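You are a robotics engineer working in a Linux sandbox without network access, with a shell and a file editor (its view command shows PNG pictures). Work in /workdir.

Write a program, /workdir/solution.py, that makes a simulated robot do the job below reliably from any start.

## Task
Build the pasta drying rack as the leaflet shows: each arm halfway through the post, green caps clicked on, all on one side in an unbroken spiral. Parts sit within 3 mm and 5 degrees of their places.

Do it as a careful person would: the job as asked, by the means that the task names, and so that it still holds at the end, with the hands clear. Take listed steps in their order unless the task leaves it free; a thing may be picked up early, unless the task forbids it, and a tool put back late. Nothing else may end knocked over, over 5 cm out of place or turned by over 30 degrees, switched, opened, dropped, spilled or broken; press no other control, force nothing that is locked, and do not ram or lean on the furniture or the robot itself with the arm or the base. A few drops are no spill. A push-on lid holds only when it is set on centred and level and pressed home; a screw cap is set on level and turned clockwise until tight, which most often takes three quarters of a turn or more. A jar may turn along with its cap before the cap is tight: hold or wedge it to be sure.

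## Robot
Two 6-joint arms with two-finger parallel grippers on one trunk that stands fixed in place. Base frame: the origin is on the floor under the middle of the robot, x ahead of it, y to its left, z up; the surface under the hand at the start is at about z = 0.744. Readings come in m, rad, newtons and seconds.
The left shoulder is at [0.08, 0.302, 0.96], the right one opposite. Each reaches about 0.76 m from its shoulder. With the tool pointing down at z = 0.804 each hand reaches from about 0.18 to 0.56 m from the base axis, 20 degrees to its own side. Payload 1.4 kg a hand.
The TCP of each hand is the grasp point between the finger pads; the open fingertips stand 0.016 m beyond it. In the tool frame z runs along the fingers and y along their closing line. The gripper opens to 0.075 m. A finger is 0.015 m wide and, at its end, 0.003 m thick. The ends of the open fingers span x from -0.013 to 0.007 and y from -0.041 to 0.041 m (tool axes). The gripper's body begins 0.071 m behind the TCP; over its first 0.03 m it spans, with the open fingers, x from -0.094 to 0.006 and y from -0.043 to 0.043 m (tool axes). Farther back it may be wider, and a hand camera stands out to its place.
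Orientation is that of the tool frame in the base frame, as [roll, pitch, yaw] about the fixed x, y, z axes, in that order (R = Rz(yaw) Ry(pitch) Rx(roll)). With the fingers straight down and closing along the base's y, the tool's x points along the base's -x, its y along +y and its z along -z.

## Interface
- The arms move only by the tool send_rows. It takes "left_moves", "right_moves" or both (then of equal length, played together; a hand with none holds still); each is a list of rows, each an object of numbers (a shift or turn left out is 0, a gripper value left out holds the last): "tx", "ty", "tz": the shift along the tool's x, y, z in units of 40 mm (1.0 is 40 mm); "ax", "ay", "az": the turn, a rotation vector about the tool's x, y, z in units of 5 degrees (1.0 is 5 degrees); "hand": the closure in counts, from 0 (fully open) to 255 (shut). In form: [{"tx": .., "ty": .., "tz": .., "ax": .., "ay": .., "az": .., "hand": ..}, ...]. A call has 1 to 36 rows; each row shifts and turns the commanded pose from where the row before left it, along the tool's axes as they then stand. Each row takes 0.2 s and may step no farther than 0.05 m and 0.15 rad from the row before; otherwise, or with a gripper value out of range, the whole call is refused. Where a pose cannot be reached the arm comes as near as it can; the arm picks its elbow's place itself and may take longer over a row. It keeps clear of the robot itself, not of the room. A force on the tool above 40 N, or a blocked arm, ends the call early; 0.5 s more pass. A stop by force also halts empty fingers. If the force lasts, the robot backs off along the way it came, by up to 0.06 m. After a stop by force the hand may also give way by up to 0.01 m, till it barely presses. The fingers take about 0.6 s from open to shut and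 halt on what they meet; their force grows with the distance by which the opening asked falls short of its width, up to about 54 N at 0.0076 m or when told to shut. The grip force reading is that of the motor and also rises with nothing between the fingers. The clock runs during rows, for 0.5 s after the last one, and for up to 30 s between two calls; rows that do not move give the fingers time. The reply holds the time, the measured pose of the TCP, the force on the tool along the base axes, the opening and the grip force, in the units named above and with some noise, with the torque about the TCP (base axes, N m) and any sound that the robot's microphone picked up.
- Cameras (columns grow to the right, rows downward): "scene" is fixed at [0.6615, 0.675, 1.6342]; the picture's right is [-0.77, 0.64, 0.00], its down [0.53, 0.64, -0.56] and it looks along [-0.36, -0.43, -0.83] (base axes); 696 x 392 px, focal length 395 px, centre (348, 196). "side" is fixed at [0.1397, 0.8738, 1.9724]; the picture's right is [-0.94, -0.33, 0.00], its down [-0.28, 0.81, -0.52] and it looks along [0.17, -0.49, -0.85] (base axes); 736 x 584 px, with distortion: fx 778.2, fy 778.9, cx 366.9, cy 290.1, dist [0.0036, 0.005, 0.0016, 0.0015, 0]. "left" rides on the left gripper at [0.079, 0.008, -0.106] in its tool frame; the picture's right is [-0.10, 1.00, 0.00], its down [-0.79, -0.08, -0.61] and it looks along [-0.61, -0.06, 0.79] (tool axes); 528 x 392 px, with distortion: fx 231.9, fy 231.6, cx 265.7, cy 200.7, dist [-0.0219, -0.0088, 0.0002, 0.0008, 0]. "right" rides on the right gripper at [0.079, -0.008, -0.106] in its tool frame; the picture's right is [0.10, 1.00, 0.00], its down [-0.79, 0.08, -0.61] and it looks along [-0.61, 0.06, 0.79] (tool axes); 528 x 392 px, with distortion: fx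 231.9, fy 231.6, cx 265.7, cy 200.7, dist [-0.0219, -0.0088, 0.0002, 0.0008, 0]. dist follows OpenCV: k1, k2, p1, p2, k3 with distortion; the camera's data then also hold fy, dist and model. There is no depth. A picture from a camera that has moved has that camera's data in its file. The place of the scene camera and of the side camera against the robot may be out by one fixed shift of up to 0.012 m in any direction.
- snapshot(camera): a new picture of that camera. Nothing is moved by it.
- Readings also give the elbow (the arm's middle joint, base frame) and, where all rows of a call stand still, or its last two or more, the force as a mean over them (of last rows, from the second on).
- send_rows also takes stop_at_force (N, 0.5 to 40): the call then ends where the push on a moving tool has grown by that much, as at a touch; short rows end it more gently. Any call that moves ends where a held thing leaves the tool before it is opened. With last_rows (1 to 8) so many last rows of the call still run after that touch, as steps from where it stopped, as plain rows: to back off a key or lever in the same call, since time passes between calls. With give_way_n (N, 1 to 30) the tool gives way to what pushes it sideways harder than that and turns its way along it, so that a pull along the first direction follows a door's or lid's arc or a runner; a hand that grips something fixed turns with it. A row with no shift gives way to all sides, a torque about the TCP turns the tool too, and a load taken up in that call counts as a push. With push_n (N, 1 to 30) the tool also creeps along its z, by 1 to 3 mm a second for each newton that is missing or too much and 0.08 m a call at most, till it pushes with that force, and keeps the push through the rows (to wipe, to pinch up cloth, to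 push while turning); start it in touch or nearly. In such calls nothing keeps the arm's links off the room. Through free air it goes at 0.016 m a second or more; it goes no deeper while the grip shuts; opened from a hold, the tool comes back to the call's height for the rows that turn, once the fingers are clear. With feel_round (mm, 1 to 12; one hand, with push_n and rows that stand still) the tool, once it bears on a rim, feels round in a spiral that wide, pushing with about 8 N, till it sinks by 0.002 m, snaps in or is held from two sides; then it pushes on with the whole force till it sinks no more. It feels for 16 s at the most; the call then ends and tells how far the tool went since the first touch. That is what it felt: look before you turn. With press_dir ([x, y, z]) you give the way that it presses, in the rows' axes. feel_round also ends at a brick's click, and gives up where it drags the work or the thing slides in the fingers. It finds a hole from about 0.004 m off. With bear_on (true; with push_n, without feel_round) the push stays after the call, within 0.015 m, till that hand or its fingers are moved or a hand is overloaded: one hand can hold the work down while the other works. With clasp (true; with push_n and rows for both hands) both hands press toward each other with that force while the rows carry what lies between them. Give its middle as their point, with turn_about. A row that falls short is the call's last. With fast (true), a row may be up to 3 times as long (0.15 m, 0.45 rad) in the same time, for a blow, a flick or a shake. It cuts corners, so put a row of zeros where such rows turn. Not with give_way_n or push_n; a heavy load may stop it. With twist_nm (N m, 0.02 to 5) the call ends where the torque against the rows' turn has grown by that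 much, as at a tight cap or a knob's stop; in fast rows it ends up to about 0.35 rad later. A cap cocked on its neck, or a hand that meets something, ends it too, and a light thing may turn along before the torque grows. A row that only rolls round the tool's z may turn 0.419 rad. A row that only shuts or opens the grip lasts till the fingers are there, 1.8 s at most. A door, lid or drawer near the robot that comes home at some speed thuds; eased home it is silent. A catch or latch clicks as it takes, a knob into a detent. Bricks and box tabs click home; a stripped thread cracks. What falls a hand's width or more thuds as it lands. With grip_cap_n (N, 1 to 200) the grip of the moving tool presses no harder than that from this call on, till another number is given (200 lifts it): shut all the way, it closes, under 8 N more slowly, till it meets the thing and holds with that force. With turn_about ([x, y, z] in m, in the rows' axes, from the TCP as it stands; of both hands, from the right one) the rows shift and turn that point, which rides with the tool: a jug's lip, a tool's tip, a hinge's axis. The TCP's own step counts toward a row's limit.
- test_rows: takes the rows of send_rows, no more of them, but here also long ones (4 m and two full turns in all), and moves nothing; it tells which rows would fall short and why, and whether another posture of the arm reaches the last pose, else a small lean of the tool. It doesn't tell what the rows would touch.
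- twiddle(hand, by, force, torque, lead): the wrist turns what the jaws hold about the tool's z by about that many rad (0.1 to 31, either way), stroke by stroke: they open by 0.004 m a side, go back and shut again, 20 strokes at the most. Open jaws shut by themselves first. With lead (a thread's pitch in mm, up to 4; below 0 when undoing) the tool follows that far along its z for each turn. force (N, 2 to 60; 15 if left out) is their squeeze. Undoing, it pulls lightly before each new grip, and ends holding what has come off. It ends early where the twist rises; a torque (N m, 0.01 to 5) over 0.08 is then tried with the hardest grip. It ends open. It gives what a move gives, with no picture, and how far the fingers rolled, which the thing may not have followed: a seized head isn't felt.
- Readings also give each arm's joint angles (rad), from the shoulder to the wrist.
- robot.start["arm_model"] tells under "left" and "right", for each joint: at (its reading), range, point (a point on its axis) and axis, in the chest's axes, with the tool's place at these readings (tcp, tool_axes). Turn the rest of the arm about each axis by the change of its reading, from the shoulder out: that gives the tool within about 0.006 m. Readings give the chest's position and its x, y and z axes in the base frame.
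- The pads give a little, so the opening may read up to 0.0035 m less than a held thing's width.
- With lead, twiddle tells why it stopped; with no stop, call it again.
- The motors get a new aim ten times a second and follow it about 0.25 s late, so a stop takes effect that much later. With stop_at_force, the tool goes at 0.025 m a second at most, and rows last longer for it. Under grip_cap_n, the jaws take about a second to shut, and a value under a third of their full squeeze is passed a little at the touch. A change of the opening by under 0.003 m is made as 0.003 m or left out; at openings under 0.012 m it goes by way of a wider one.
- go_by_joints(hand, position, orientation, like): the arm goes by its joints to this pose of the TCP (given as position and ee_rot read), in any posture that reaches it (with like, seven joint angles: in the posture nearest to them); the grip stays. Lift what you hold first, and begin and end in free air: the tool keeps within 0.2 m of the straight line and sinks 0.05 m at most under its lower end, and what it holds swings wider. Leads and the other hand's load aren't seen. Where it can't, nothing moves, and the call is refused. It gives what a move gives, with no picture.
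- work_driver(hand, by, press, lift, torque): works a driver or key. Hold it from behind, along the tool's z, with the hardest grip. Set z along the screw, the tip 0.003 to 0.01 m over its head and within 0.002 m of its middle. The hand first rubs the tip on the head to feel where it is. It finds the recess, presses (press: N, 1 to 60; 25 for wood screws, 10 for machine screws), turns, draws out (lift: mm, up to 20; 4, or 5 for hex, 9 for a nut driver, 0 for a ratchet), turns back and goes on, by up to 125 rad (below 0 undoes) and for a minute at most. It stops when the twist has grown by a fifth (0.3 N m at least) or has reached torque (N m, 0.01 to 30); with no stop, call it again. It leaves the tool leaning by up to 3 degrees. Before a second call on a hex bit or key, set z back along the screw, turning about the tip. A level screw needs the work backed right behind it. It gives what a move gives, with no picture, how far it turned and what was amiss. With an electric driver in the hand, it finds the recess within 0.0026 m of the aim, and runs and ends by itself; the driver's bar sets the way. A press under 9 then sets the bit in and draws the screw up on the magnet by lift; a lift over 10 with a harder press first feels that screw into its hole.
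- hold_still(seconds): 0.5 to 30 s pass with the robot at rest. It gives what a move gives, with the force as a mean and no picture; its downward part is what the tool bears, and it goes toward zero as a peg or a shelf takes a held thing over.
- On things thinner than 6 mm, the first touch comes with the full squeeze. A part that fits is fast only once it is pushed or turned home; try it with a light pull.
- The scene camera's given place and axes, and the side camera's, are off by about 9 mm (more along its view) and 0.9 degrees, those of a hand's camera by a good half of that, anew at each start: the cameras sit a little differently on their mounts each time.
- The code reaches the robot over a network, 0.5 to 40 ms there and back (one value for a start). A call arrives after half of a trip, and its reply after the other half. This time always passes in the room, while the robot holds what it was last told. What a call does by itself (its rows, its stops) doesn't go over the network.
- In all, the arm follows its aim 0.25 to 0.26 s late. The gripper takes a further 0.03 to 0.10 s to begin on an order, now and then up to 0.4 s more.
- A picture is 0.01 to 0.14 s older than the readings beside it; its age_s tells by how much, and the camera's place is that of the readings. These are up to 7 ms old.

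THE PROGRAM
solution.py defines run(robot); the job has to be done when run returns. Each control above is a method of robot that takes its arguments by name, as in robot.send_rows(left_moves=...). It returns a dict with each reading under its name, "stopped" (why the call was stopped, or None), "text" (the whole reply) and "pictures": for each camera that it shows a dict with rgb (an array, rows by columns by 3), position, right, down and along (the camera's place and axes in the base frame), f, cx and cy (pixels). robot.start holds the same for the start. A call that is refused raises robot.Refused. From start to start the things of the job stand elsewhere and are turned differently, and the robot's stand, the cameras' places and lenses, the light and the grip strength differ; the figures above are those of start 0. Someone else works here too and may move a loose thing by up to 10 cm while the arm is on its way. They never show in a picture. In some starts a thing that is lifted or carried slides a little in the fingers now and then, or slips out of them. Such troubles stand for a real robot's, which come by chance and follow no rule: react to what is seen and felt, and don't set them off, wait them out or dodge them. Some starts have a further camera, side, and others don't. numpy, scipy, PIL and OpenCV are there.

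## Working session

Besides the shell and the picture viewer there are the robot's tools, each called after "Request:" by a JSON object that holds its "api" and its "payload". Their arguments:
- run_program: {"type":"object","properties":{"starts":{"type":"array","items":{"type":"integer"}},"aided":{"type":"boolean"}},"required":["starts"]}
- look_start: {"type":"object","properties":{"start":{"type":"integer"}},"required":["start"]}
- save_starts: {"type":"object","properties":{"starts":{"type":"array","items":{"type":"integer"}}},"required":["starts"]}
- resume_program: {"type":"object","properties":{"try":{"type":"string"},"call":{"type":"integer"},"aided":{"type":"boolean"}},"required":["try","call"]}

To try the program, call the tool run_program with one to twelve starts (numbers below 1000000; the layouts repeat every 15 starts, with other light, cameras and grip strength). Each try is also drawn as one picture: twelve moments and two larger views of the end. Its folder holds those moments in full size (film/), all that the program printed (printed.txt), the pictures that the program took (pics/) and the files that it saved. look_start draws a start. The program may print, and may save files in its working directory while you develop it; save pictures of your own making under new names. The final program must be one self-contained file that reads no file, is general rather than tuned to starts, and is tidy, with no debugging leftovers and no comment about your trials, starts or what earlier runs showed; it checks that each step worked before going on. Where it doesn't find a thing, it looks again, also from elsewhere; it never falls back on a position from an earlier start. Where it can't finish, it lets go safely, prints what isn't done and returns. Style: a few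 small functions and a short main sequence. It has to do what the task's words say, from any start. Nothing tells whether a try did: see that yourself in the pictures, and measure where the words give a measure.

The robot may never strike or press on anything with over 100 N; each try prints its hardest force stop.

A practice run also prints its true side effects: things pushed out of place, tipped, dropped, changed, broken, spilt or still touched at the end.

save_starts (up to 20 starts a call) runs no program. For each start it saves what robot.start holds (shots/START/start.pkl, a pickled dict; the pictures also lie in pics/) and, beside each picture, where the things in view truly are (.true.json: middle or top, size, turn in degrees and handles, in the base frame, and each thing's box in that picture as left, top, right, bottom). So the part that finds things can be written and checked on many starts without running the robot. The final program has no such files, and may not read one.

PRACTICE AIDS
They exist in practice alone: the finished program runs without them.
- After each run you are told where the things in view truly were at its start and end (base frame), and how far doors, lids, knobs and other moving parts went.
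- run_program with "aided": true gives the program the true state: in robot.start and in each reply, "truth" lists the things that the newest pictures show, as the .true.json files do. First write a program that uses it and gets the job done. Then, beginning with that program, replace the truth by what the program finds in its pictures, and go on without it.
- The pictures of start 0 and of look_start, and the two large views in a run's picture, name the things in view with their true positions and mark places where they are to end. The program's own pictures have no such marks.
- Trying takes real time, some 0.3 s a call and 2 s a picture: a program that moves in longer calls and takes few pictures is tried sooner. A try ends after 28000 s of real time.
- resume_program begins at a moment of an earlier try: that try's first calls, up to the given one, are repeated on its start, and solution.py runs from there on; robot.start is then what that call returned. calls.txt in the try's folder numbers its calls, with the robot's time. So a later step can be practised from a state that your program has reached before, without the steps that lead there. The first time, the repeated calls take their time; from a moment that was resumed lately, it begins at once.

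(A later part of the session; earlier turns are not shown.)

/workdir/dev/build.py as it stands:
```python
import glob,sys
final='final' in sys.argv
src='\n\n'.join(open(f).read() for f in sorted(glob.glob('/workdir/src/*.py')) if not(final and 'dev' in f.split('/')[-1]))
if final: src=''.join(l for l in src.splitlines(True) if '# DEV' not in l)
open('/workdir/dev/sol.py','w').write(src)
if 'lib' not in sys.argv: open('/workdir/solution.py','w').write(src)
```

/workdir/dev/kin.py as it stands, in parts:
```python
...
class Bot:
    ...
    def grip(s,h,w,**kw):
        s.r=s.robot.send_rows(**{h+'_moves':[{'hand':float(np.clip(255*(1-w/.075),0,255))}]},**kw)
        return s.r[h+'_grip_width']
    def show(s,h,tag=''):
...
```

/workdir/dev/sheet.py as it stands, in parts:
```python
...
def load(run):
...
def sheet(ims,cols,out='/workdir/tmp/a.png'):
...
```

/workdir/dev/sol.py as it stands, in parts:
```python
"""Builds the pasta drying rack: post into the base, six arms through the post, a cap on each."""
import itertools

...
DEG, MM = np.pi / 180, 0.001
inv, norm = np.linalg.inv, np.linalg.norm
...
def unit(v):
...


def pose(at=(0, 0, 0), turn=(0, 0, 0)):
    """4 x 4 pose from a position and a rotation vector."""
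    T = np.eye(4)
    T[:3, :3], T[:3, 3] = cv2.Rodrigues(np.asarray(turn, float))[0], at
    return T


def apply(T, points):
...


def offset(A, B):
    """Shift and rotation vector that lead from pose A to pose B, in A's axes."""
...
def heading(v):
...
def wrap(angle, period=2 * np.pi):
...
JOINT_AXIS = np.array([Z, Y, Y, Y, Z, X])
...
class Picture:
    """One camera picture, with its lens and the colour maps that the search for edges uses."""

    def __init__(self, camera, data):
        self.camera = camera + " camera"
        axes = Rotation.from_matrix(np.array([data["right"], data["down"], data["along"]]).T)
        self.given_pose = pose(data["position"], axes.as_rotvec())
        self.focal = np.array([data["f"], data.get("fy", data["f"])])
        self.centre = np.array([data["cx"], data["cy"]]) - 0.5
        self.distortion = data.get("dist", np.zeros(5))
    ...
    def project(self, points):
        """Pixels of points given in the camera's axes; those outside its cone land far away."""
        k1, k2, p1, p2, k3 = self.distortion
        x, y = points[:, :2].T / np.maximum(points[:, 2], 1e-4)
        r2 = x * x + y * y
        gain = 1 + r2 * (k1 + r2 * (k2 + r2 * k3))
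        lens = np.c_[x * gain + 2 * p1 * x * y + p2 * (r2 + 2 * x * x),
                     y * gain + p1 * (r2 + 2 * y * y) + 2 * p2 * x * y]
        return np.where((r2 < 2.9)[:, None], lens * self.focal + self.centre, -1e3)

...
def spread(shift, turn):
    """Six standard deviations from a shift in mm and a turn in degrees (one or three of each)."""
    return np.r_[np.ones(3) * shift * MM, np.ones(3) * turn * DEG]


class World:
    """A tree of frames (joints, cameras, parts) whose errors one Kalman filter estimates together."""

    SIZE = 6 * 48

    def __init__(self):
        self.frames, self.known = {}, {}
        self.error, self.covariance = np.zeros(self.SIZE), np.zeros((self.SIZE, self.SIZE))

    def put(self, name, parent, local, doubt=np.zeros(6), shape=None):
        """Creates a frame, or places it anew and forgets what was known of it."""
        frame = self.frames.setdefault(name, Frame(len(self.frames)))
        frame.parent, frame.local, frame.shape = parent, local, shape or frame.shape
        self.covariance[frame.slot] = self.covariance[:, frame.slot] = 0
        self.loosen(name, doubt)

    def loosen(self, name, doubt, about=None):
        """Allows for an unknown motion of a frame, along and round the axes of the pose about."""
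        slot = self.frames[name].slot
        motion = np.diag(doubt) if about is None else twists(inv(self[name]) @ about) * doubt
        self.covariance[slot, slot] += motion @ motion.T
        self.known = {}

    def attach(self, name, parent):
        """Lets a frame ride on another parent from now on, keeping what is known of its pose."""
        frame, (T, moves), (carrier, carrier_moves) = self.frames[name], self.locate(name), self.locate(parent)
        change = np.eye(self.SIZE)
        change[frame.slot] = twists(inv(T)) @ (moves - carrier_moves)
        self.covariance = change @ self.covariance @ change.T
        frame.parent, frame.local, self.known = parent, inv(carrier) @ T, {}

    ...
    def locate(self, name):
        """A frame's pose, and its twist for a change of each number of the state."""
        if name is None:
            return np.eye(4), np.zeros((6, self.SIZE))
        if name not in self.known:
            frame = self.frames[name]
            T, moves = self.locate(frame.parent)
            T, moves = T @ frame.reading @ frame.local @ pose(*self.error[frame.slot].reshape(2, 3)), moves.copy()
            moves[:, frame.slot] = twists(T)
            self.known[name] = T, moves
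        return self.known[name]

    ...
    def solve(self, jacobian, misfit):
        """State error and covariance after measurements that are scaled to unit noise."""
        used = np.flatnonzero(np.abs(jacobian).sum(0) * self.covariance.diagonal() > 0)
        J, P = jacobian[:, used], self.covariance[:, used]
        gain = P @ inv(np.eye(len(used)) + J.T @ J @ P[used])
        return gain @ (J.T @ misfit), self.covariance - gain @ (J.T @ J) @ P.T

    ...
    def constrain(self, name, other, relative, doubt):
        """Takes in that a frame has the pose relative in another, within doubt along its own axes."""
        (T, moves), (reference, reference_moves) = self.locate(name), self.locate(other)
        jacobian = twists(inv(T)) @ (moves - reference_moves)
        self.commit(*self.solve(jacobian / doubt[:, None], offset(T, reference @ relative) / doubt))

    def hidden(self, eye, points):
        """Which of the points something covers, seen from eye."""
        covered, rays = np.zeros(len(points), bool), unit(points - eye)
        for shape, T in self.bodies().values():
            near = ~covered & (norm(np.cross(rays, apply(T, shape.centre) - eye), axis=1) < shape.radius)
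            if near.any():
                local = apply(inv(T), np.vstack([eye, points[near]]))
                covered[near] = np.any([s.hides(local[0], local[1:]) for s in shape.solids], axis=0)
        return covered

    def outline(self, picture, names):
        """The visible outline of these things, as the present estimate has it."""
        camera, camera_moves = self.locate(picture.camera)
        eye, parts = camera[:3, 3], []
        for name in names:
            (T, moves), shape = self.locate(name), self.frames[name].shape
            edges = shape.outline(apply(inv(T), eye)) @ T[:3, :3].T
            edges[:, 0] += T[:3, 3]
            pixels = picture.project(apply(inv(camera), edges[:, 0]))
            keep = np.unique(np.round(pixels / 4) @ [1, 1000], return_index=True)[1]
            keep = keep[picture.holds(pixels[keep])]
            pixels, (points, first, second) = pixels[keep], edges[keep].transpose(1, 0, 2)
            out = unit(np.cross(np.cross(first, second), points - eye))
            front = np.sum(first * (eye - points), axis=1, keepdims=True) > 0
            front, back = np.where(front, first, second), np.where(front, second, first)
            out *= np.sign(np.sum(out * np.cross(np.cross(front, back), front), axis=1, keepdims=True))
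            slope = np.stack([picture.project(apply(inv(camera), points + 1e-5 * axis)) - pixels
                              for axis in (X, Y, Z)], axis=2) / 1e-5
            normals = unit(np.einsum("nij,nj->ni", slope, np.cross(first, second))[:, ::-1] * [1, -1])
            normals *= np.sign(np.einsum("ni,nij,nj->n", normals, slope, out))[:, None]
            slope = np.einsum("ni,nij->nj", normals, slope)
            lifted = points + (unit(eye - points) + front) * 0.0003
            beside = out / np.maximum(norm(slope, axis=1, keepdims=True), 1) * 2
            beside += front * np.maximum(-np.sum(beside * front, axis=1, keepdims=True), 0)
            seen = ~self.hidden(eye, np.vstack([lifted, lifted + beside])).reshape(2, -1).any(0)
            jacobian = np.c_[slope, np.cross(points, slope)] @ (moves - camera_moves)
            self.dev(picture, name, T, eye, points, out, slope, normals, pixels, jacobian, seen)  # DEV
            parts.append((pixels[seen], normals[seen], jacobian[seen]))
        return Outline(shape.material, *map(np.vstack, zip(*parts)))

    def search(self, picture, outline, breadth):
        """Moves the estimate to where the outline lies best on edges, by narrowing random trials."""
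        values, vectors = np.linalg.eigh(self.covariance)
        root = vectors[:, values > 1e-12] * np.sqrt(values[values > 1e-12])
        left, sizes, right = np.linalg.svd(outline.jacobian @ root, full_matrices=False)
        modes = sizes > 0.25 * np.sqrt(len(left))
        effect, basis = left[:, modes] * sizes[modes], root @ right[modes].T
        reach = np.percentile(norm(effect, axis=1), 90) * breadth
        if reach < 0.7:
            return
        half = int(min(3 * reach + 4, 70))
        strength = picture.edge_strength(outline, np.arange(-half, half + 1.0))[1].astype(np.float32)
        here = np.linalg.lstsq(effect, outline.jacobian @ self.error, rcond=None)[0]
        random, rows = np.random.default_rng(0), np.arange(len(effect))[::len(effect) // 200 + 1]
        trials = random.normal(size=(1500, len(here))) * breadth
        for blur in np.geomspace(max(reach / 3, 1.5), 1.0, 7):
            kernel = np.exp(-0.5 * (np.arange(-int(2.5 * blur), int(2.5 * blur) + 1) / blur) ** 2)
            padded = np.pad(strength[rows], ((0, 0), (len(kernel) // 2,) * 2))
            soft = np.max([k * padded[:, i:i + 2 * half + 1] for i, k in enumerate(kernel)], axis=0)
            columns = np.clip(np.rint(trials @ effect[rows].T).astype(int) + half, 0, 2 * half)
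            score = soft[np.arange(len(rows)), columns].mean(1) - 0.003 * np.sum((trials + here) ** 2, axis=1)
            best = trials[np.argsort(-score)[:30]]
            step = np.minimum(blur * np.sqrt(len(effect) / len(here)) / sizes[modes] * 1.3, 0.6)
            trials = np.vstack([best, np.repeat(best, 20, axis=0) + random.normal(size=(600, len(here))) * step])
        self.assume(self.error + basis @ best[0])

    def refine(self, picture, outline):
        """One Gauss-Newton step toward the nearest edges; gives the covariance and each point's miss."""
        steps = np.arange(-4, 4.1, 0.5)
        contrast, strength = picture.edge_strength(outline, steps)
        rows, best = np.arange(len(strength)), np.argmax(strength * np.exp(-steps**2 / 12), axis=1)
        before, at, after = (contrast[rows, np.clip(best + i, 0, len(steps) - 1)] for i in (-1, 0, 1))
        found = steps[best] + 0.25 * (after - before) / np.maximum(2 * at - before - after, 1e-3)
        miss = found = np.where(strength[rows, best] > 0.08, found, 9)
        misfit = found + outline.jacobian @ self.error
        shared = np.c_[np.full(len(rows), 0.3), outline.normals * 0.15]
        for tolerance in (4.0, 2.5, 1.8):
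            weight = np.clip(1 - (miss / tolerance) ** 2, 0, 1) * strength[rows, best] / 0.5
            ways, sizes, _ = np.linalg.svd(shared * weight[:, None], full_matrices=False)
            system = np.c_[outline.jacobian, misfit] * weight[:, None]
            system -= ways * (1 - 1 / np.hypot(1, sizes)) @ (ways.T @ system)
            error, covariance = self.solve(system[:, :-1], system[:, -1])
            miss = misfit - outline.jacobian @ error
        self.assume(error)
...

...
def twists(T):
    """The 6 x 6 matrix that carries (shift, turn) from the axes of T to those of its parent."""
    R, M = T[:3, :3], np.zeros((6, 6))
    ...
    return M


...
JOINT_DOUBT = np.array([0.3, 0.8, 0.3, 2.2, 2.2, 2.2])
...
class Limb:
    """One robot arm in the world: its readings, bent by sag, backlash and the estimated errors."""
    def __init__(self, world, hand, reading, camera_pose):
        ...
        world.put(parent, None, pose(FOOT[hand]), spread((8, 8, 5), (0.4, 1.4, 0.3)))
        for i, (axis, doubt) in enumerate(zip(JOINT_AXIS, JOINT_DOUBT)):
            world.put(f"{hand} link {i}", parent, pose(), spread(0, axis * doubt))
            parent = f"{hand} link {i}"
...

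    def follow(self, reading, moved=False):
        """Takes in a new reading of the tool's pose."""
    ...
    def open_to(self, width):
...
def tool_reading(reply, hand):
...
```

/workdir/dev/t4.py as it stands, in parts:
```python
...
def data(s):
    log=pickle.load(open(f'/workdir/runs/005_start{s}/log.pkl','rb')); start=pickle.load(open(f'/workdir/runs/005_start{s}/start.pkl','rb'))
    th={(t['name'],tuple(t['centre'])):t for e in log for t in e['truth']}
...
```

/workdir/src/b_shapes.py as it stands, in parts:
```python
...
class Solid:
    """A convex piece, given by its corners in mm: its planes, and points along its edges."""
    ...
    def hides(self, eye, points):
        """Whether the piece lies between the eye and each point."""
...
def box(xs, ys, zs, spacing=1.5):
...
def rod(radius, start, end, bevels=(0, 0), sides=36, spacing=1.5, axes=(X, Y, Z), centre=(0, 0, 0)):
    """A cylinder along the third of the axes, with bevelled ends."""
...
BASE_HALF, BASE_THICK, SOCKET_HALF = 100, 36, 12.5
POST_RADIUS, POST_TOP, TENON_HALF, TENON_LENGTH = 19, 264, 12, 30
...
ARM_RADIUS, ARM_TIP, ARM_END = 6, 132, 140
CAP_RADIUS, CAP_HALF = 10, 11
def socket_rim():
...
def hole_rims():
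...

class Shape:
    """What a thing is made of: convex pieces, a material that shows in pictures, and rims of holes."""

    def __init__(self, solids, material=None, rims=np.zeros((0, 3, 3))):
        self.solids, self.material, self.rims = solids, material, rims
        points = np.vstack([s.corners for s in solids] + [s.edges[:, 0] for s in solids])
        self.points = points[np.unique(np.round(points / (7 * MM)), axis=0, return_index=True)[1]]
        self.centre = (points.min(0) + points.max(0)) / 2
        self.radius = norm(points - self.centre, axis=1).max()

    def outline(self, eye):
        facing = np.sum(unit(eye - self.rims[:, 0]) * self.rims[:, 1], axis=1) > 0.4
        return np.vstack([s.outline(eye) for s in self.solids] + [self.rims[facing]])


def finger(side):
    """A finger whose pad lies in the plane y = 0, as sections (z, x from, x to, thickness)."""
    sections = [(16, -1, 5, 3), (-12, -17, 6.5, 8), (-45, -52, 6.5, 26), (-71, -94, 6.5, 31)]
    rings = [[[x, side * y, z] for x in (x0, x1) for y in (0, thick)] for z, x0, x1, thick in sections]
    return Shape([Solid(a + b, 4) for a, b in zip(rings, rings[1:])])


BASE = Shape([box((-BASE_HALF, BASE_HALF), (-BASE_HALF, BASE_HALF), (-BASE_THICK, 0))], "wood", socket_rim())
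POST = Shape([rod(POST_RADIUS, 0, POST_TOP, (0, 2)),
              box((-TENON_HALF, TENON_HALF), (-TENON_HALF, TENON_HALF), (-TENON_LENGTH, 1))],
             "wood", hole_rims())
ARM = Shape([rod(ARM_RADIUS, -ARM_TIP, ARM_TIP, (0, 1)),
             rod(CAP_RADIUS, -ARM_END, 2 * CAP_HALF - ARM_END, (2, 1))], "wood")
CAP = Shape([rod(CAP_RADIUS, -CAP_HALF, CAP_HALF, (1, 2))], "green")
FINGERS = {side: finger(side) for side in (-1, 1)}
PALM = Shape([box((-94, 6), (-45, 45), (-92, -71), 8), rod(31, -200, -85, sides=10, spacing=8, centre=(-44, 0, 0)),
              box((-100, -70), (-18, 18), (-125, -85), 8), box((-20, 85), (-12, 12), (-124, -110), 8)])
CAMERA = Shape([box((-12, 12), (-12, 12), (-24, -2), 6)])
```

View /workdir/tmp/a.png

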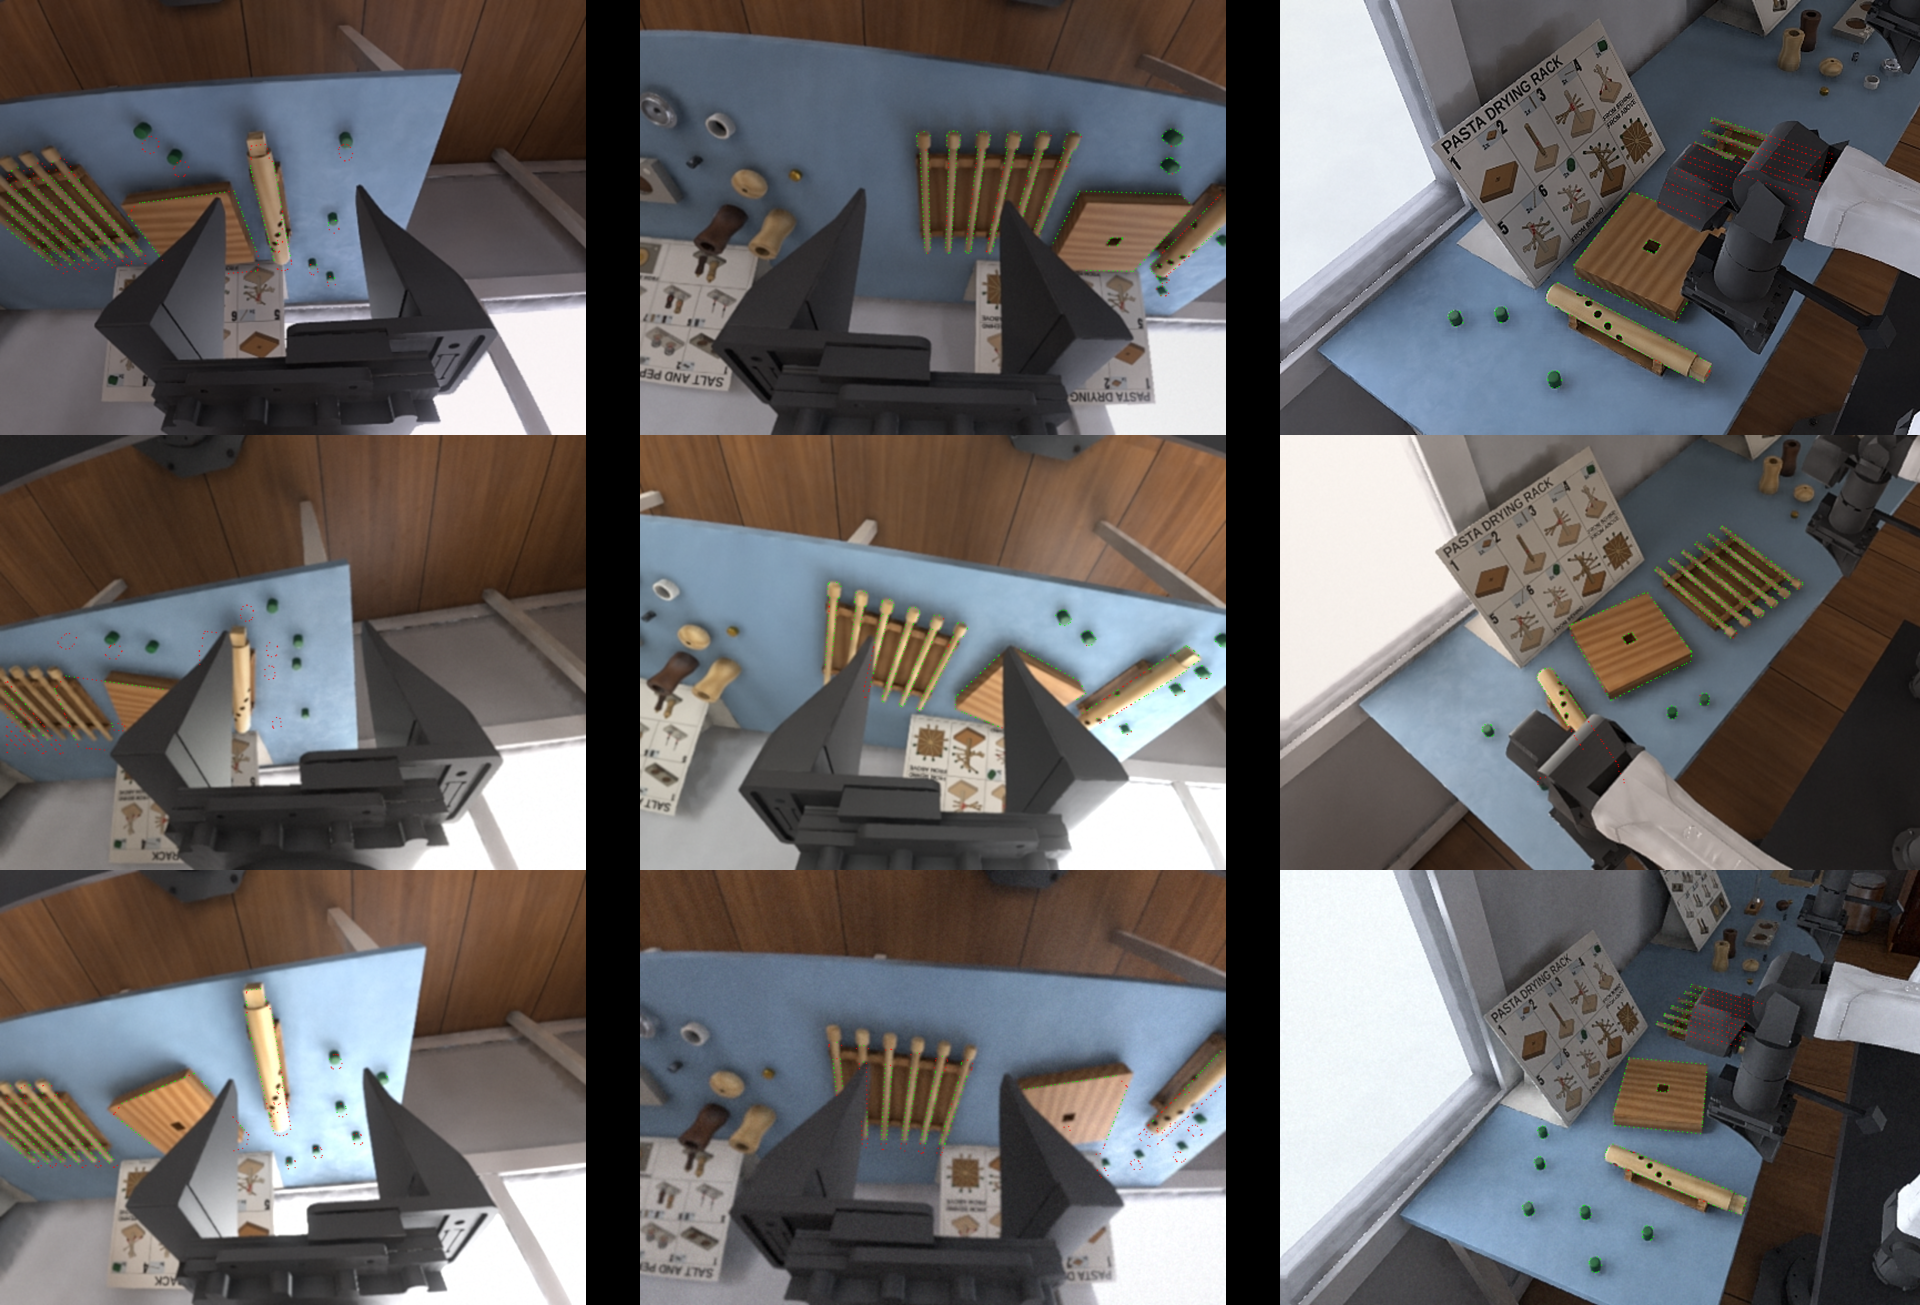

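```bash
cd /workdir && python3 - <<'E'
import re
s=open('src/b_shapes.py').read()
i=s.index('class Shape:')
s=s[:i]+'''class Shape:
    """What a thing is made of: convex pieces, a material that shows in pictures, and rims of holes."""

    def __init__(self, solids, material=None, rims=np.zeros((0, 3, 3))):
        self.solids, self.material, self.rims = solids, material, rims
        points = np.vstack([s.corners for s in solids] + [s.edges[:, 0] for s in solids])
        self.points = points[np.unique(np.round(points / (7 * MM)), axis=0, return_index=True)[1]]
        self.centre = (points.min(0) + points.max(0)) / 2
        self.radius = norm(points - self.centre, axis=1).max()

    def outline(self, eye):
        facing = np.sum(unit(eye - self.rims[:, 0]) * self.rims[:, 1], axis=1) > 0.4
        return np.vstack([s.outline(eye) for s in self.solids] + [self.rims[facing]])


def finger(side, sections, material=None):
    """Part of a finger whose pad lies in the plane y = 0, from sections (z, x from, x to, thickness)."""
    rings = [[[x, side * y, z] for x in (x0, x1) for y in (0, thick)] for z, x0, x1, thick in sections]
    return Shape([Solid(a + b, 2) for a, b in zip(rings, rings[1:])], material)


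WOOD, GREEN, BLACK, BLUE = range(4)
BASE = Shape([box((-BASE_HALF, BASE_HALF), (-BASE_HALF, BASE_HALF), (-BASE_THICK, 0))], WOOD, socket_rim())
POST = Shape([rod(POST_RADIUS, 0, POST_TOP, (0, 2)),
              box((-TENON_HALF, TENON_HALF), (-TENON_HALF, TENON_HALF), (-TENON_LENGTH, 1))],
             WOOD, hole_rims())
ARM = Shape([rod(ARM_RADIUS, -ARM_TIP, ARM_TIP, (0, 1)),
             rod(CAP_RADIUS, -ARM_END, 2 * CAP_HALF - ARM_END, (2, 1))], WOOD)
CAP = Shape([rod(CAP_RADIUS, -CAP_HALF, CAP_HALF, (1, 2))], GREEN)
FINGERS = {side: finger(side, [(16, -3, 5, 3), (-9, -19, 6, 7.5), (-50, -50, 7, 25), (-71, -94, 7, 27)], BLACK)
           for side in (-1, 1)}
PALM = Shape([box((-94, 6), (-45, 45), (-92, -71), 8), rod(31, -200, -85, sides=10, spacing=8, centre=(-44, 0, 0)),
              box((-100, -70), (-18, 18), (-125, -85), 8), box((-20, 85), (-12, 12), (-124, -110), 8)])
CAMERA = Shape([box((-12, 12), (-12, 12), (-24, -2), 6)])
LINKS = [Shape([box((-45, 55), (-50, 50), (-70, 35), 12)]),
         Shape([box((-32, 32), (-45, 45), (-30, 294), 12)]),
         Shape([box((-30, 70), (-35, 35), (-30, 85), 12), box((60, 275), (-35, 35), (30, 90), 12)]),
         Shape([box((-30, 40), (-35, 35), (-30, 50), 12), box((30, 105), (-32, 32), (25, 95), 12)]), None, None]
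'''
open('src/b_shapes.py','w').write(s)
s=open('src/d_armmodel.py').read()
s=s.replace('''for i, (axis, doubt) in enumerate(zip(JOINT_AXIS, JOINT_DOUBT)):
            world.put(f"{hand} link {i}", parent, pose(), spread(0, axis * doubt))''','''for i, (axis, doubt, shape) in enumerate(zip(JOINT_AXIS, JOINT_DOUBT, LINKS)):
            world.put(f"{hand} link {i}", parent, pose(), spread(0, axis * doubt), shape)''')
open('src/d_armmodel.py','w').write(s)
E
cat > src/c_vision.py <<'E'
# ---------------------------------------------------------------- pictures

GAMMA = 1.5
OPPONENT = np.array([[0.3, 0.6, 0.1], [0.7, 0, -0.7], [-0.7, 1.4, -0.7]]).T
DIRECTIONS = 12


def sample(image, pixels):
    return cv2.remap(image, pixels.astype(np.float32), None, cv2.INTER_LINEAR, borderMode=cv2.BORDER_REPLICATE)


class Picture:
    """One camera picture, with its lens and the colour maps that the search for edges uses."""

    def __init__(self, camera, data):
        self.camera = camera + " camera"
        axes = Rotation.from_matrix(np.array([data["right"], data["down"], data["along"]]).T)
        self.given_pose = pose(data["position"], axes.as_rotvec())
        self.focal = np.array([data["f"], data.get("fy", data["f"])])
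        self.centre = np.array([data["cx"], data["cy"]]) - 0.5
        self.distortion = data.get("dist", np.zeros(5))
        self.rgb = np.asarray(data["rgb"], np.float32)
        self.size = np.array(self.rgb.shape[1::-1])
        self.light = cv2.GaussianBlur((self.rgb / 255) ** GAMMA, (0, 0), 0.7)
        r, g, b = np.moveaxis(cv2.GaussianBlur(self.rgb, (0, 0), 0.7), 2, 0)
        level = (r + g + b) / 3 + 10
        self.material = np.dstack([(np.minimum(r - b, 5 * (r - g) + 40) / level - 0.08) / 0.15,
                                   (np.minimum(g - r, 2.5 * (g - b)) / level - 0.1) / 0.2,
                                   (130 - level - np.abs(r - b)) / 40,
                                   (np.minimum(b - r, 3 * (b - g) + 30) / level - 0.12) / 0.1]).clip(0, 1)

    def project(self, points):
        """Pixels of points given in the camera's axes; those outside its cone land far away."""
        k1, k2, p1, p2, k3 = self.distortion
        x, y = points[:, :2].T / np.maximum(points[:, 2], 1e-4)
        r2 = x * x + y * y
        gain = 1 + r2 * (k1 + r2 * (k2 + r2 * k3))
        lens = np.c_[x * gain + 2 * p1 * x * y + p2 * (r2 + 2 * x * x),
                     y * gain + p1 * (r2 + 2 * y * y) + 2 * p2 * x * y]
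        return np.where((r2 < 2.9)[:, None], lens * self.focal + self.centre, -1e3)

    def holds(self, pixels, border=4):
        return ((pixels > border) & (pixels < self.size - 1 - border)).all(1)

    @functools.cached_property
    def edge_distance(self):
        """Quarter pixels to the nearest edge, and to the nearest change of material, by material and direction."""
        colours = cv2.GaussianBlur(self.rgb, (0, 0), 0.9) @ OPPONENT
        dx, dy = (cv2.Sobel(colours, -1, i, 1 - i).astype(np.int16) for i in (1, 0))
        rows, columns = np.nonzero(cv2.Canny(dx, dy, 20, 36, L2gradient=True)[3:-3, 3:-3]) + np.array(3)
        slopes = np.dstack([dx[rows, columns], dy[rows, columns]]).astype(float)
        normals = unit(slopes[np.arange(len(rows)), norm(slopes, axis=2).argmax(1)])
        normals, rows, columns = np.vstack([normals, -normals]), np.tile(rows, 2), np.tile(columns, 2)
        right, down = np.rint(2.2 * normals.T).astype(int)
        inner, outer = self.material[rows - down, columns - right], self.material[rows + down, columns + right]
        maps = np.ones((2, BLUE, DIRECTIONS, *self.size[::-1]), np.uint8)
        for direction in range(DIRECTIONS):
            facing = np.abs(wrap(heading(normals.T) - direction * 2 * np.pi / DIRECTIONS)) < 27 * DEG
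            for change, material in np.ndindex(2, BLUE):
                chosen = facing & (inner[:, material] - change * outer[:, material] > 0.4)
                plane = maps[change, material, direction]
                plane[rows[chosen], columns[chosen]] = 0
                plane[:] = np.minimum(cv2.distanceTransform(plane, cv2.DIST_L2, 3), 63) * 4
        return maps

    def edge_profiles(self, outline, steps):
        """The picture's slope at these steps across each outline point, and how like the thing's border it is."""
        along = outline.normals[:, None, ::-1] * [1.2, -1.2]

        def across(image, shift):
            at = outline.pixels[:, None] + outline.normals[:, None] * (steps + shift)[:, None]
            return sum(sample(image, at + side * along) for side in (-1, 0, 1)) / 3

        outer, inner = across(self.light, 0.75), across(self.light, -0.75)
        slope = norm((outer - inner) @ OPPONENT, axis=2)
        contrast = 255 * norm((outer ** (1 / GAMMA) - inner ** (1 / GAMMA)) @ OPPONENT, axis=2)
        peak = slope >= cv2.dilate(slope, np.ones((1, 5)))
        peak[:, [0, -1]] = False
        inside, outside = (across(self.material, shift)[np.arange(len(slope)), :, outline.materials]
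                           for shift in (-2, 2))
        return slope, peak * inside * (1 - 0.3 * outside) * np.clip((contrast - 3.5) / (contrast + 6), 0, 1)


# ---------------------------------------------------------------- where everything is

def spread(shift, turn):
    """Six standard deviations from a shift in mm and a turn in degrees (one or three of each)."""
    return np.r_[np.ones(3) * shift * MM, np.ones(3) * turn * DEG]


def twists(T):
    """The 6 x 6 matrix that carries (shift, turn) from the axes of T to those of its parent."""
    R, M = T[:3, :3], np.zeros((6, 6))
    x, y, z = T[:3, 3]
    M[:3, :3] = M[3:, 3:] = R
    M[:3, 3:] = np.array([[0, -z, y], [z, 0, -x], [-y, x, 0]]) @ R
    return M


class Frame:
    def __init__(self, index):
        self.slot = slice(6 * index, 6 * index + 6)
        self.parent, self.shape, self.reading, self.local = None, None, np.eye(4), np.eye(4)


class World:
    """A tree of frames (joints, cameras, parts) whose errors one Kalman filter estimates together."""

    SIZE = 6 * 46

    def __init__(self):
        self.frames, self.known = {}, {}
        self.error, self.covariance = np.zeros(self.SIZE), np.zeros((self.SIZE, self.SIZE))

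    def copy(self):
        other = World()
        other.frames = {name: copy.copy(frame) for name, frame in self.frames.items()}
        other.covariance = self.covariance.copy()
        return other

    def become(self, other):
        self.frames, self.covariance, self.known = other.frames, other.covariance, {}

    def put(self, name, parent, local, doubt=np.zeros(6), shape=None):
        """Creates a frame, or places it anew and forgets what was known of it."""
        frame = self.frames.setdefault(name, Frame(len(self.frames)))
        frame.parent, frame.local, frame.shape = parent, local, shape or frame.shape
        self.covariance[frame.slot] = self.covariance[:, frame.slot] = 0
        self.loosen(name, doubt)

    def loosen(self, name, doubt, about=None):
        """Allows for an unknown motion of a frame, along and round the axes of the pose about."""
        slot = self.frames[name].slot
        motion = np.diag(doubt) if about is None else twists(inv(self[name]) @ about) * doubt
        self.covariance[slot, slot] += motion @ motion.T
        self.known = {}

    def attach(self, name, parent):
        """Lets a frame ride on another parent from now on, keeping what is known of its pose."""
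        frame, (T, moves), (carrier, carrier_moves) = self.frames[name], self.locate(name), self.locate(parent)
        change = np.eye(self.SIZE)
        change[frame.slot] = twists(inv(T)) @ (moves - carrier_moves)
        self.covariance = change @ self.covariance @ change.T
        frame.parent, frame.local, self.known = parent, inv(carrier) @ T, {}

    def read(self, name, reading):
        self.frames[name].reading, self.known = reading, {}

    def locate(self, name):
        """A frame's pose, and its twist for a change of each number of the state."""
        if name is None:
            return np.eye(4), np.zeros((6, self.SIZE))
        if name not in self.known:
            frame = self.frames[name]
            T, moves = self.locate(frame.parent)
            T, moves = T @ frame.reading @ frame.local @ pose(*self.error[frame.slot].reshape(2, 3)), moves.copy()
            moves[:, frame.slot] = twists(T)
            self.known[name] = T, moves
        return self.known[name]

    def __getitem__(self, name):
        return self.locate(name)[0]

    def rides_on(self, name, carrier):
        return name == carrier or name is not None and self.rides_on(self.frames[name].parent, carrier)

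    def bodies(self):
        return {name: (frame.shape, self[name]) for name, frame in self.frames.items() if frame.shape}

    def assume(self, error):
        self.error, self.known = error, {}

    def solve(self, jacobian, misfit):
        """State error and covariance after measurements that are scaled to unit noise."""
        used = np.flatnonzero(np.abs(jacobian).sum(0) * self.covariance.diagonal() > 0)
        J, P = jacobian[:, used], self.covariance[:, used]
        gain = P @ inv(np.eye(len(used)) + J.T @ J @ P[used])
        return gain @ (J.T @ misfit), self.covariance - gain @ (J.T @ J) @ P.T

    def commit(self, error, covariance):
        for frame in self.frames.values():
            frame.local = frame.local @ pose(*error[frame.slot].reshape(2, 3))
        self.covariance = (covariance + covariance.T) / 2
        self.assume(np.zeros(self.SIZE))

    def constrain(self, name, other, relative, doubt):
        """Takes in that a frame has the pose relative in another, within doubt along its own axes."""
        (T, moves), (reference, reference_moves) = self.locate(name), self.locate(other)
        jacobian = twists(inv(T)) @ (moves - reference_moves)
        self.commit(*self.solve(jacobian / doubt[:, None], offset(T, reference @ relative) / doubt))

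    def hidden(self, eye, points, names=None):
        """Which of the points something covers, seen from eye."""
        covered, rays = np.zeros(len(points), bool), unit(points - eye)
        for name, (shape, T) in self.bodies().items():
            towards = apply(T, shape.centre) - eye
            near = ~covered & (towards @ towards - np.maximum(rays @ towards, 0) ** 2 < shape.radius**2)
            if near.any() and (names is None or name in names):
                local = apply(inv(T), np.vstack([eye, points[near]]))
                covered[near] = np.any([s.hides(local[0], local[1:]) for s in shape.solids], axis=0)
        return covered


# ---------------------------------------------------------------- fitting outlines to pictures

class Outline:
    """The visible outline of some things in a picture, and how it moves with the world's state."""

    def __init__(self, world, picture, names):
        camera, camera_moves = world.locate(picture.camera)
        eye, to_camera = camera[:3, 3], inv(camera)
        edges = [self.edges_in_view(world.frames[name].shape, world[name], picture, camera) for name in names]
        owners = np.repeat(np.arange(len(names)), [len(e) for e in edges])
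        points, first, second = np.vstack(edges).transpose(1, 0, 2)
        facing = np.sum(first * (eye - points), axis=1, keepdims=True) > 0
        front, back = np.where(facing, first, second), np.where(facing, second, first)
        along = np.cross(front, back)
        out = unit(np.cross(along, points - eye))
        out *= np.sign(np.sum(out * np.cross(along, front), axis=1, keepdims=True))
        pixels = picture.project(apply(to_camera, points))
        slope = np.stack([picture.project(apply(to_camera, points + 1e-5 * axis)) - pixels
                          for axis in (X, Y, Z)], axis=2) / 1e-5
        normals = unit(np.einsum("nij,nj->ni", slope, along)[:, ::-1] * [1, -1])
        scale = np.einsum("ni,nij,nj->n", normals, slope, out)[:, None]
        lifted = points + (unit(eye - points) + front) * 0.0003
        beside = 2 * out / np.maximum(np.abs(scale), 1)
        beside += front * np.maximum(-np.sum(beside * front, axis=1, keepdims=True), 0)
        seen = ~world.hidden(eye, np.vstack([lifted, lifted + beside])).reshape(2, -1).any(0)
        self.owners, self.pixels, self.normals = owners[seen], pixels[seen], (normals * np.sign(scale))[seen]
        self.materials = np.array([world.frames[name].shape.material for name in names])[self.owners]
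        slope = np.dstack([slope, np.cross(points[:, None], slope)])[seen]
        self.motion = np.vstack([slope[self.owners == i] @ (world.locate(name)[1] - camera_moves)
                                 for i, name in enumerate(names)])
        self.points, self.out, self.scale = points[seen], out[seen], np.abs(scale[seen, 0])  # DEV

    @staticmethod
    def edges_in_view(shape, T, picture, camera):
        edges = shape.outline(apply(inv(T), camera[:3, 3])) @ T[:3, :3].T
        edges[:, 0] += T[:3, 3]
        pixels = picture.project(apply(inv(camera), edges[:, 0]))
        keep = np.unique(np.round(pixels / 4) @ [1, 1000], return_index=True)[1]
        return edges[keep[picture.holds(pixels[keep])]]


def search(world, picture, outline, breadth):
    """Moves the estimate to where the outline lies best on edges, by narrowing random trials."""
    random, weights = np.random.default_rng(0), np.bincount(outline.owners)[outline.owners] ** -0.5
    rows = random.choice(len(weights), min(len(weights), 250), replace=False, p=weights / weights.sum())
    motion = outline.motion[rows].reshape(-1, world.SIZE)
    used = np.flatnonzero(np.abs(motion).sum(0) * world.covariance.diagonal() > 0)
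    values, vectors = np.linalg.eigh(world.covariance[np.ix_(used, used)])
    root = world.covariance[:, used] @ vectors[:, values > 1e-12] / np.sqrt(values[values > 1e-12])
    _, sizes, modes = np.linalg.svd(motion @ root / np.sqrt(len(rows)), full_matrices=False)
    reach = np.percentile(norm(motion @ root, axis=1), 90) * breadth
    if reach < 0.7:
        return
    basis, sizes = root @ modes[sizes > 0.2].T, sizes[sizes > 0.2]
    effect = (motion @ basis).T
    here = np.linalg.lstsq(effect.T, motion @ world.error, rcond=None)[0]
    directions = np.rint(heading(outline.normals[rows].T) * DIRECTIONS / 2 / np.pi).astype(int) % DIRECTIONS
    trials = random.normal(size=(2000, len(sizes))) * breadth
    for blur in np.geomspace(max(reach / 2.5, 1.6), 1.1, 8):
        pixels = outline.pixels[rows] + (trials @ effect).reshape(len(trials), -1, 2)
        x, y = np.clip(np.rint(pixels), 0, picture.size - 1).astype(int).transpose(2, 0, 1)
        nearness = np.exp(-0.5 * (np.arange(256) / 4 / blur) ** 2)
        edge, border = nearness[picture.edge_distance[:, outline.materials[rows], directions, y, x]].mean(2)
        best = trials[np.argsort(0.002 * np.sum((trials + here) ** 2, axis=1) - 0.6 * edge - 0.4 * border)[:25]]
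        step = np.minimum(1.2 * blur / sizes / np.sqrt(len(sizes)), 0.6)
        trials = np.vstack([best, np.repeat(best, 16, axis=0) + random.normal(size=(400, len(sizes))) * step])
    world.assume(world.error + basis @ best[0])


def refine(world, picture, outline):
    """One Gauss-Newton step toward the nearest edges; gives the covariance and each point's miss."""
    steps = np.arange(-4, 4.1, 0.5)
    slope, strength = picture.edge_profiles(outline, steps)
    rows, best = np.arange(len(strength)), np.argmax(strength * np.exp(-steps**2 / 12), axis=1)
    before, at, after = (slope[rows, np.clip(best + i, 0, len(steps) - 1)] for i in (-1, 0, 1))
    miss = steps[best] + 0.25 * (after - before) / np.maximum(2 * at - before - after, 1e-4)
    miss = np.where(strength[rows, best] > 0.06, miss, 9)
    jacobian = np.einsum("ni,nij->nj", outline.normals, outline.motion)
    misfit = miss + jacobian @ world.error
    shared_bias = np.c_[0.3 * (outline.owners[:, None] == np.unique(outline.owners)), 0.15 * outline.normals]
    for tolerance in (4.0, 2.5, 1.8):
        weight = np.clip(1 - (miss / tolerance) ** 2, 0, 1) * strength[rows, best] / 0.7
        ways, sizes, _ = np.linalg.svd(shared_bias * weight[:, None], full_matrices=False)
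        system = np.c_[jacobian, misfit] * weight[:, None]
        system -= ways * (1 - 1 / np.hypot(1, sizes)) @ (ways.T @ system)
        error, covariance = world.solve(system[:, :-1], system[:, -1])
        miss = misfit - jacobian @ error
    world.assume(error)
    return covariance, miss


def fit(world, picture, names, needed=0.55):
    """Fits things to a picture. Gives, for those in view, the share of the outline that lies on edges.

    Only things that reach the needed share change the estimate."""
    trial = world.copy()
    for breadth in (1.2, 0.25, None, None):
        outline = Outline(trial, picture, names)
        if len(outline.pixels) < 6:
            return {}
        if breadth:
            search(trial, picture, outline, breadth)
        else:
            covariance, miss = refine(trial, picture, outline)
    misses = {name: np.abs(miss[outline.owners == i]) for i, name in enumerate(names)}
    shares = {name: np.mean(m < 1.2) for name, m in misses.items() if len(m) >= 6}
    good = [name for name in shares if shares[name] >= needed]
    TRACE(trial, picture, names, outline, miss, shares)  # DEV
    if len(good) == len(shares) > 0:
        world.commit(trial.error, covariance)
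    elif good and 2 * len(good) >= len(shares):
        shares.update(fit(world, picture, good, needed))
    else:
        shares = {name: min(share, 0.9 * needed) for name, share in shares.items()}
    return shares
def TRACE(*args): pass  # DEV
E
sed -i 's/^import itertools/import copy\nimport functools\nimport itertools/' src/a_geometry.py
python3 dev/build.py lib
cat > dev/cal.py <<'E'
import os; os.environ['OPENBLAS_NUM_THREADS']='1'
import sys,time,pickle; sys.path.insert(0,'/workdir/dev')
import sol
from sol import *
from sheet import load,sheet
np.set_printoptions(precision=2,suppress=True,linewidth=170)
SC=3; VERB=True
def canvas(pic):
    if not hasattr(pic,'draw'): pic.draw=cv2.resize(pic.rgb[...,::-1].astype(np.uint8),None,fx=SC,fy=SC,interpolation=cv2.INTER_CUBIC)
    return pic.draw
def dots(pic,px,col,r=16):
    for p in px: cv2.circle(canvas(pic),tuple(np.round(((p+.5)*SC-.5)*16).astype(int)),r,col,-1,cv2.LINE_AA,4)
def short(n): return ''.join(w[0] if not w[-1].isdigit() else w for w in n.split())
def trace(w,pic,names,o,miss,shares):
    dots(pic,o.pixels[abs(miss)<1.2],(0,255,0)); dots(pic,o.pixels[abs(miss)>=1.2],(0,0,255))
    if VERB: print('  ',pic.camera[:5],' '.join(f'{short(n)}:{s*100:.0f}' for n,s in shares.items()))
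sol.TRACE=trace
def setup(start,th):
    w=World(); limbs={}
    for h in HANDS: limbs[h]=Limb(w,h,tool_reading(start,h),Picture(h,start['pictures'][h]).given_pose); limbs[h].open_to(.075)
    for c in('scene','side'): w.put(c+' camera',None,Picture(c,start['pictures'][c]).given_pose,spread(10,.7))
    n={'arm':0,'cap':0}
    for t in th:
        k=t['name'].split()[-1]; T=pose(t['centre'],t['yaw']*DEG*Z)
        if k=='base': w.put('base',None,T@pose(.018*Z),spread(.3,(0,0,.3)),BASE)
        if k=='post': w.put('post',None,T@pose(turn=-np.pi/2*X)@pose(-(POST_TOP-TENON_LENGTH)/2*MM*Z),spread(1,(.3,.3,2)),POST)
        if k=='arm': w.put(f'arm {n[k]}',None,T@pose(turn=-np.pi/2*X)@pose((ARM_END-ARM_TIP)/2*MM*Z),spread(.4,(.2,.3,0)),ARM); n[k]+=1
        if k=='cap': w.put(f'cap {n[k]}',None,T,spread(.3,0),CAP); n[k]+=1
    return w,limbs
def parts(w): return [n for n,(s,T) in w.bodies().items() if s.material in(WOOD,GREEN)]
def sequence(log,start,idx,th,need=.55,w=None):
    w,limbs=w or setup(start,th); pics={}
    for i in idx:
        e=log[i]
        for h in HANDS: limbs[h].follow(tool_reading(e['r'],h),True); limbs[h].open_to(e['r'][h+'_grip_width'])
        p=pics[i]=Picture(e['cam'],e['pic']); p.i=i
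        if e['cam'] in HANDS: limbs[e['cam']].follow(p.given_pose@inv(limbs[e['cam']].mount))
        p.shares=fit(w,p,parts(w),need); p.__dict__.pop('edge_distance',0)
        p.T=w[p.camera]; p.bodies=w.bodies()
    return w,limbs,pics
def data(s):
    log=pickle.load(open(f'/workdir/runs/005_start{s}/log.pkl','rb')); start=pickle.load(open(f'/workdir/runs/005_start{s}/start.pkl','rb'))
    th={(t['name'],tuple(t['centre'])):t for e in log for t in e['truth']}
    return log,start,list(th.values())
E
cat > dev/t5.py <<'E'
from cal import *
import cal
ims=[]
for s in (4,12,5,15,2,13):
    cal.VERB=False; t=time.time()
    log,start,th=data(s); w,l,pics=sequence(log,start,[4,5,0,2,*range(6,20),5],th)
    print(s,round(time.time()-t,1),[(i,short(n),round(v,2)) for i,p in pics.items() for n,v in p.shares.items() if v<.55].__repr__().replace('np.float64',''),np.mean([v for p in pics.values() for v in p.shares.values()]).round(2))
    if s in(4,15):
      for i in(5,4):
        p=pics[i]
        for n,(sh,T) in pics[5].bodies.items():
            if n[:4] in('left','righ'): dots(p,p.project(apply(inv(w[p.camera])@T,sh.points)),(0,255,255),24)
        ims.append(cv2.resize(p.draw,None,fx=.37,fy=.37,interpolation=cv2.INTER_AREA)[:470])
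sheet(ims,2)
E
cd dev && python3 t5.py
```

```text
4 7.9 [(2, 'c0', (0.5)), (2, 'c1', (0.45)), (6, 'c0', (0.0)), (7, 'a1', (0.55)), (7, 'a2', (0.5)), (7, 'c1', (0.0)), (9, 'c0', (0.45)), (9, 'c1', (0.27)), (12, 'c1', (0.5)), (15, 'a1', (0.46)), (15, 'a2', (0.5)), (15, 'c2', (0.41)), (16, 'a3', (0.53)), (16, 'c0', (0.4)), (16, 'c1', (0.42)), (19, 'c0', (0.38)), (19, 'c1', (0.25))] 0.83
12 7.0 [(8, 'a4', (0.52)), (19, 'c2', (0.5))] 0.92
5 7.7 [(2, 'c0', (0.33)), (2, 'c1', (0.1)), (2, 'c2', (0.3)), (2, 'c3', (0.0)), (7, 'c2', (0.5)), (8, 'a4', (0.53)), (8, 'c1', (0.54)), (8, 'c2', (0.55)), (10, 'c0', (0.45)), (10, 'c1', (0.5)), (10, 'c2', (0.5)), (13, 'c1', (0.36)), (13, 'c3', (0.0)), (14, 'c1', (0.08)), (14, 'c3', (0.0)), (15, 'c0', (0.5)), (15, 'c1', (0.08)), (15, 'c2', (0.15)), (16, 'b', 0.5), (16, 'p', 0.5), (16, 'c1', (0.0)), (16, 'c2', (0.29)), (16, 'c3', (0.0)), (17, 'b', 0.5), (17, 'p', 0.5), (17, 'c1', (0.09)), (17, 'c2', (0.0)), (17, 'c3', (0.0)), (18, 'b', 0.5), (18, 'p', 0.5), (18, 'a0', 0.5), (18, 'c0', 0.5), (18, 'c1', (0.0)), (18, 'c2', (0.1)), (18, 'c3', (0.0)), (18, 'c4', 0.5), (18, 'c5', 0.5), (19, 'c0', (0.29)), (19, 'c2', (0.1)), (19, 'c3', (0.09))] 0.75
15 8.8 [(0, 'c2', (0.4)), (0, 'c5', (0.5)), (7, 'c2', (0.5)), (7, 'c5', (0.4)), (8, 'c2', (0.53)), (9, 'a4', (0.51)), (9, 'c0', (0.0)), (9, 'c4', (0.45)), (9, 'c5', (0.3)), (10, 'c3', (0.5)), (10, 'c4', (0.55)), (11, 'a3', (0.55)), (11, 'a4', (0.55)), (11, 'a5', (0.5)), (11, 'c0', (0.05)), (11, 'c2', (0.17)), (11, 'c3', (0.32)), (11, 'c4', (0.07)), (12, 'a5', (0.42)), (12, 'c5', (0.41)), (14, 'b', (0.52)), (14, 'c5', (0.33)), (15, 'a2', (0.54)), (15, 'a4', (0.55)), (15, 'a5', (0.54)), (15, 'c4', (0.5)), (17, 'a4', (0.47)), (19, 'a3', (0.51)), (19, 'a4', (0.46)), (19, 'c0', (0.54)), (19, 'c2', (0.53)), (19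, 'c5', (0.25))] 0.78
2 7.5 [(2, 'a0', (0.29)), (2, 'c4', (0.38)), (7, 'a1', (0.49)), (7, 'a2', (0.53)), (8, 'c5', (0.33)), (10, 'c3', (0.29)), (12, 'a3', (0.55)), (14, 'a1', (0.23)), (15, 'c4', (0.38)), (16, 'c4', (0.17)), (17, 'c4', (0.44)), (19, 'c4', (0.5))] 0.87
13 6.6 [(2, 'c4', (0.5)), (7, 'a4', (0.48)), (17, 'c4', (0.55)), (19, 'c3', (0.5))] 0.87
```

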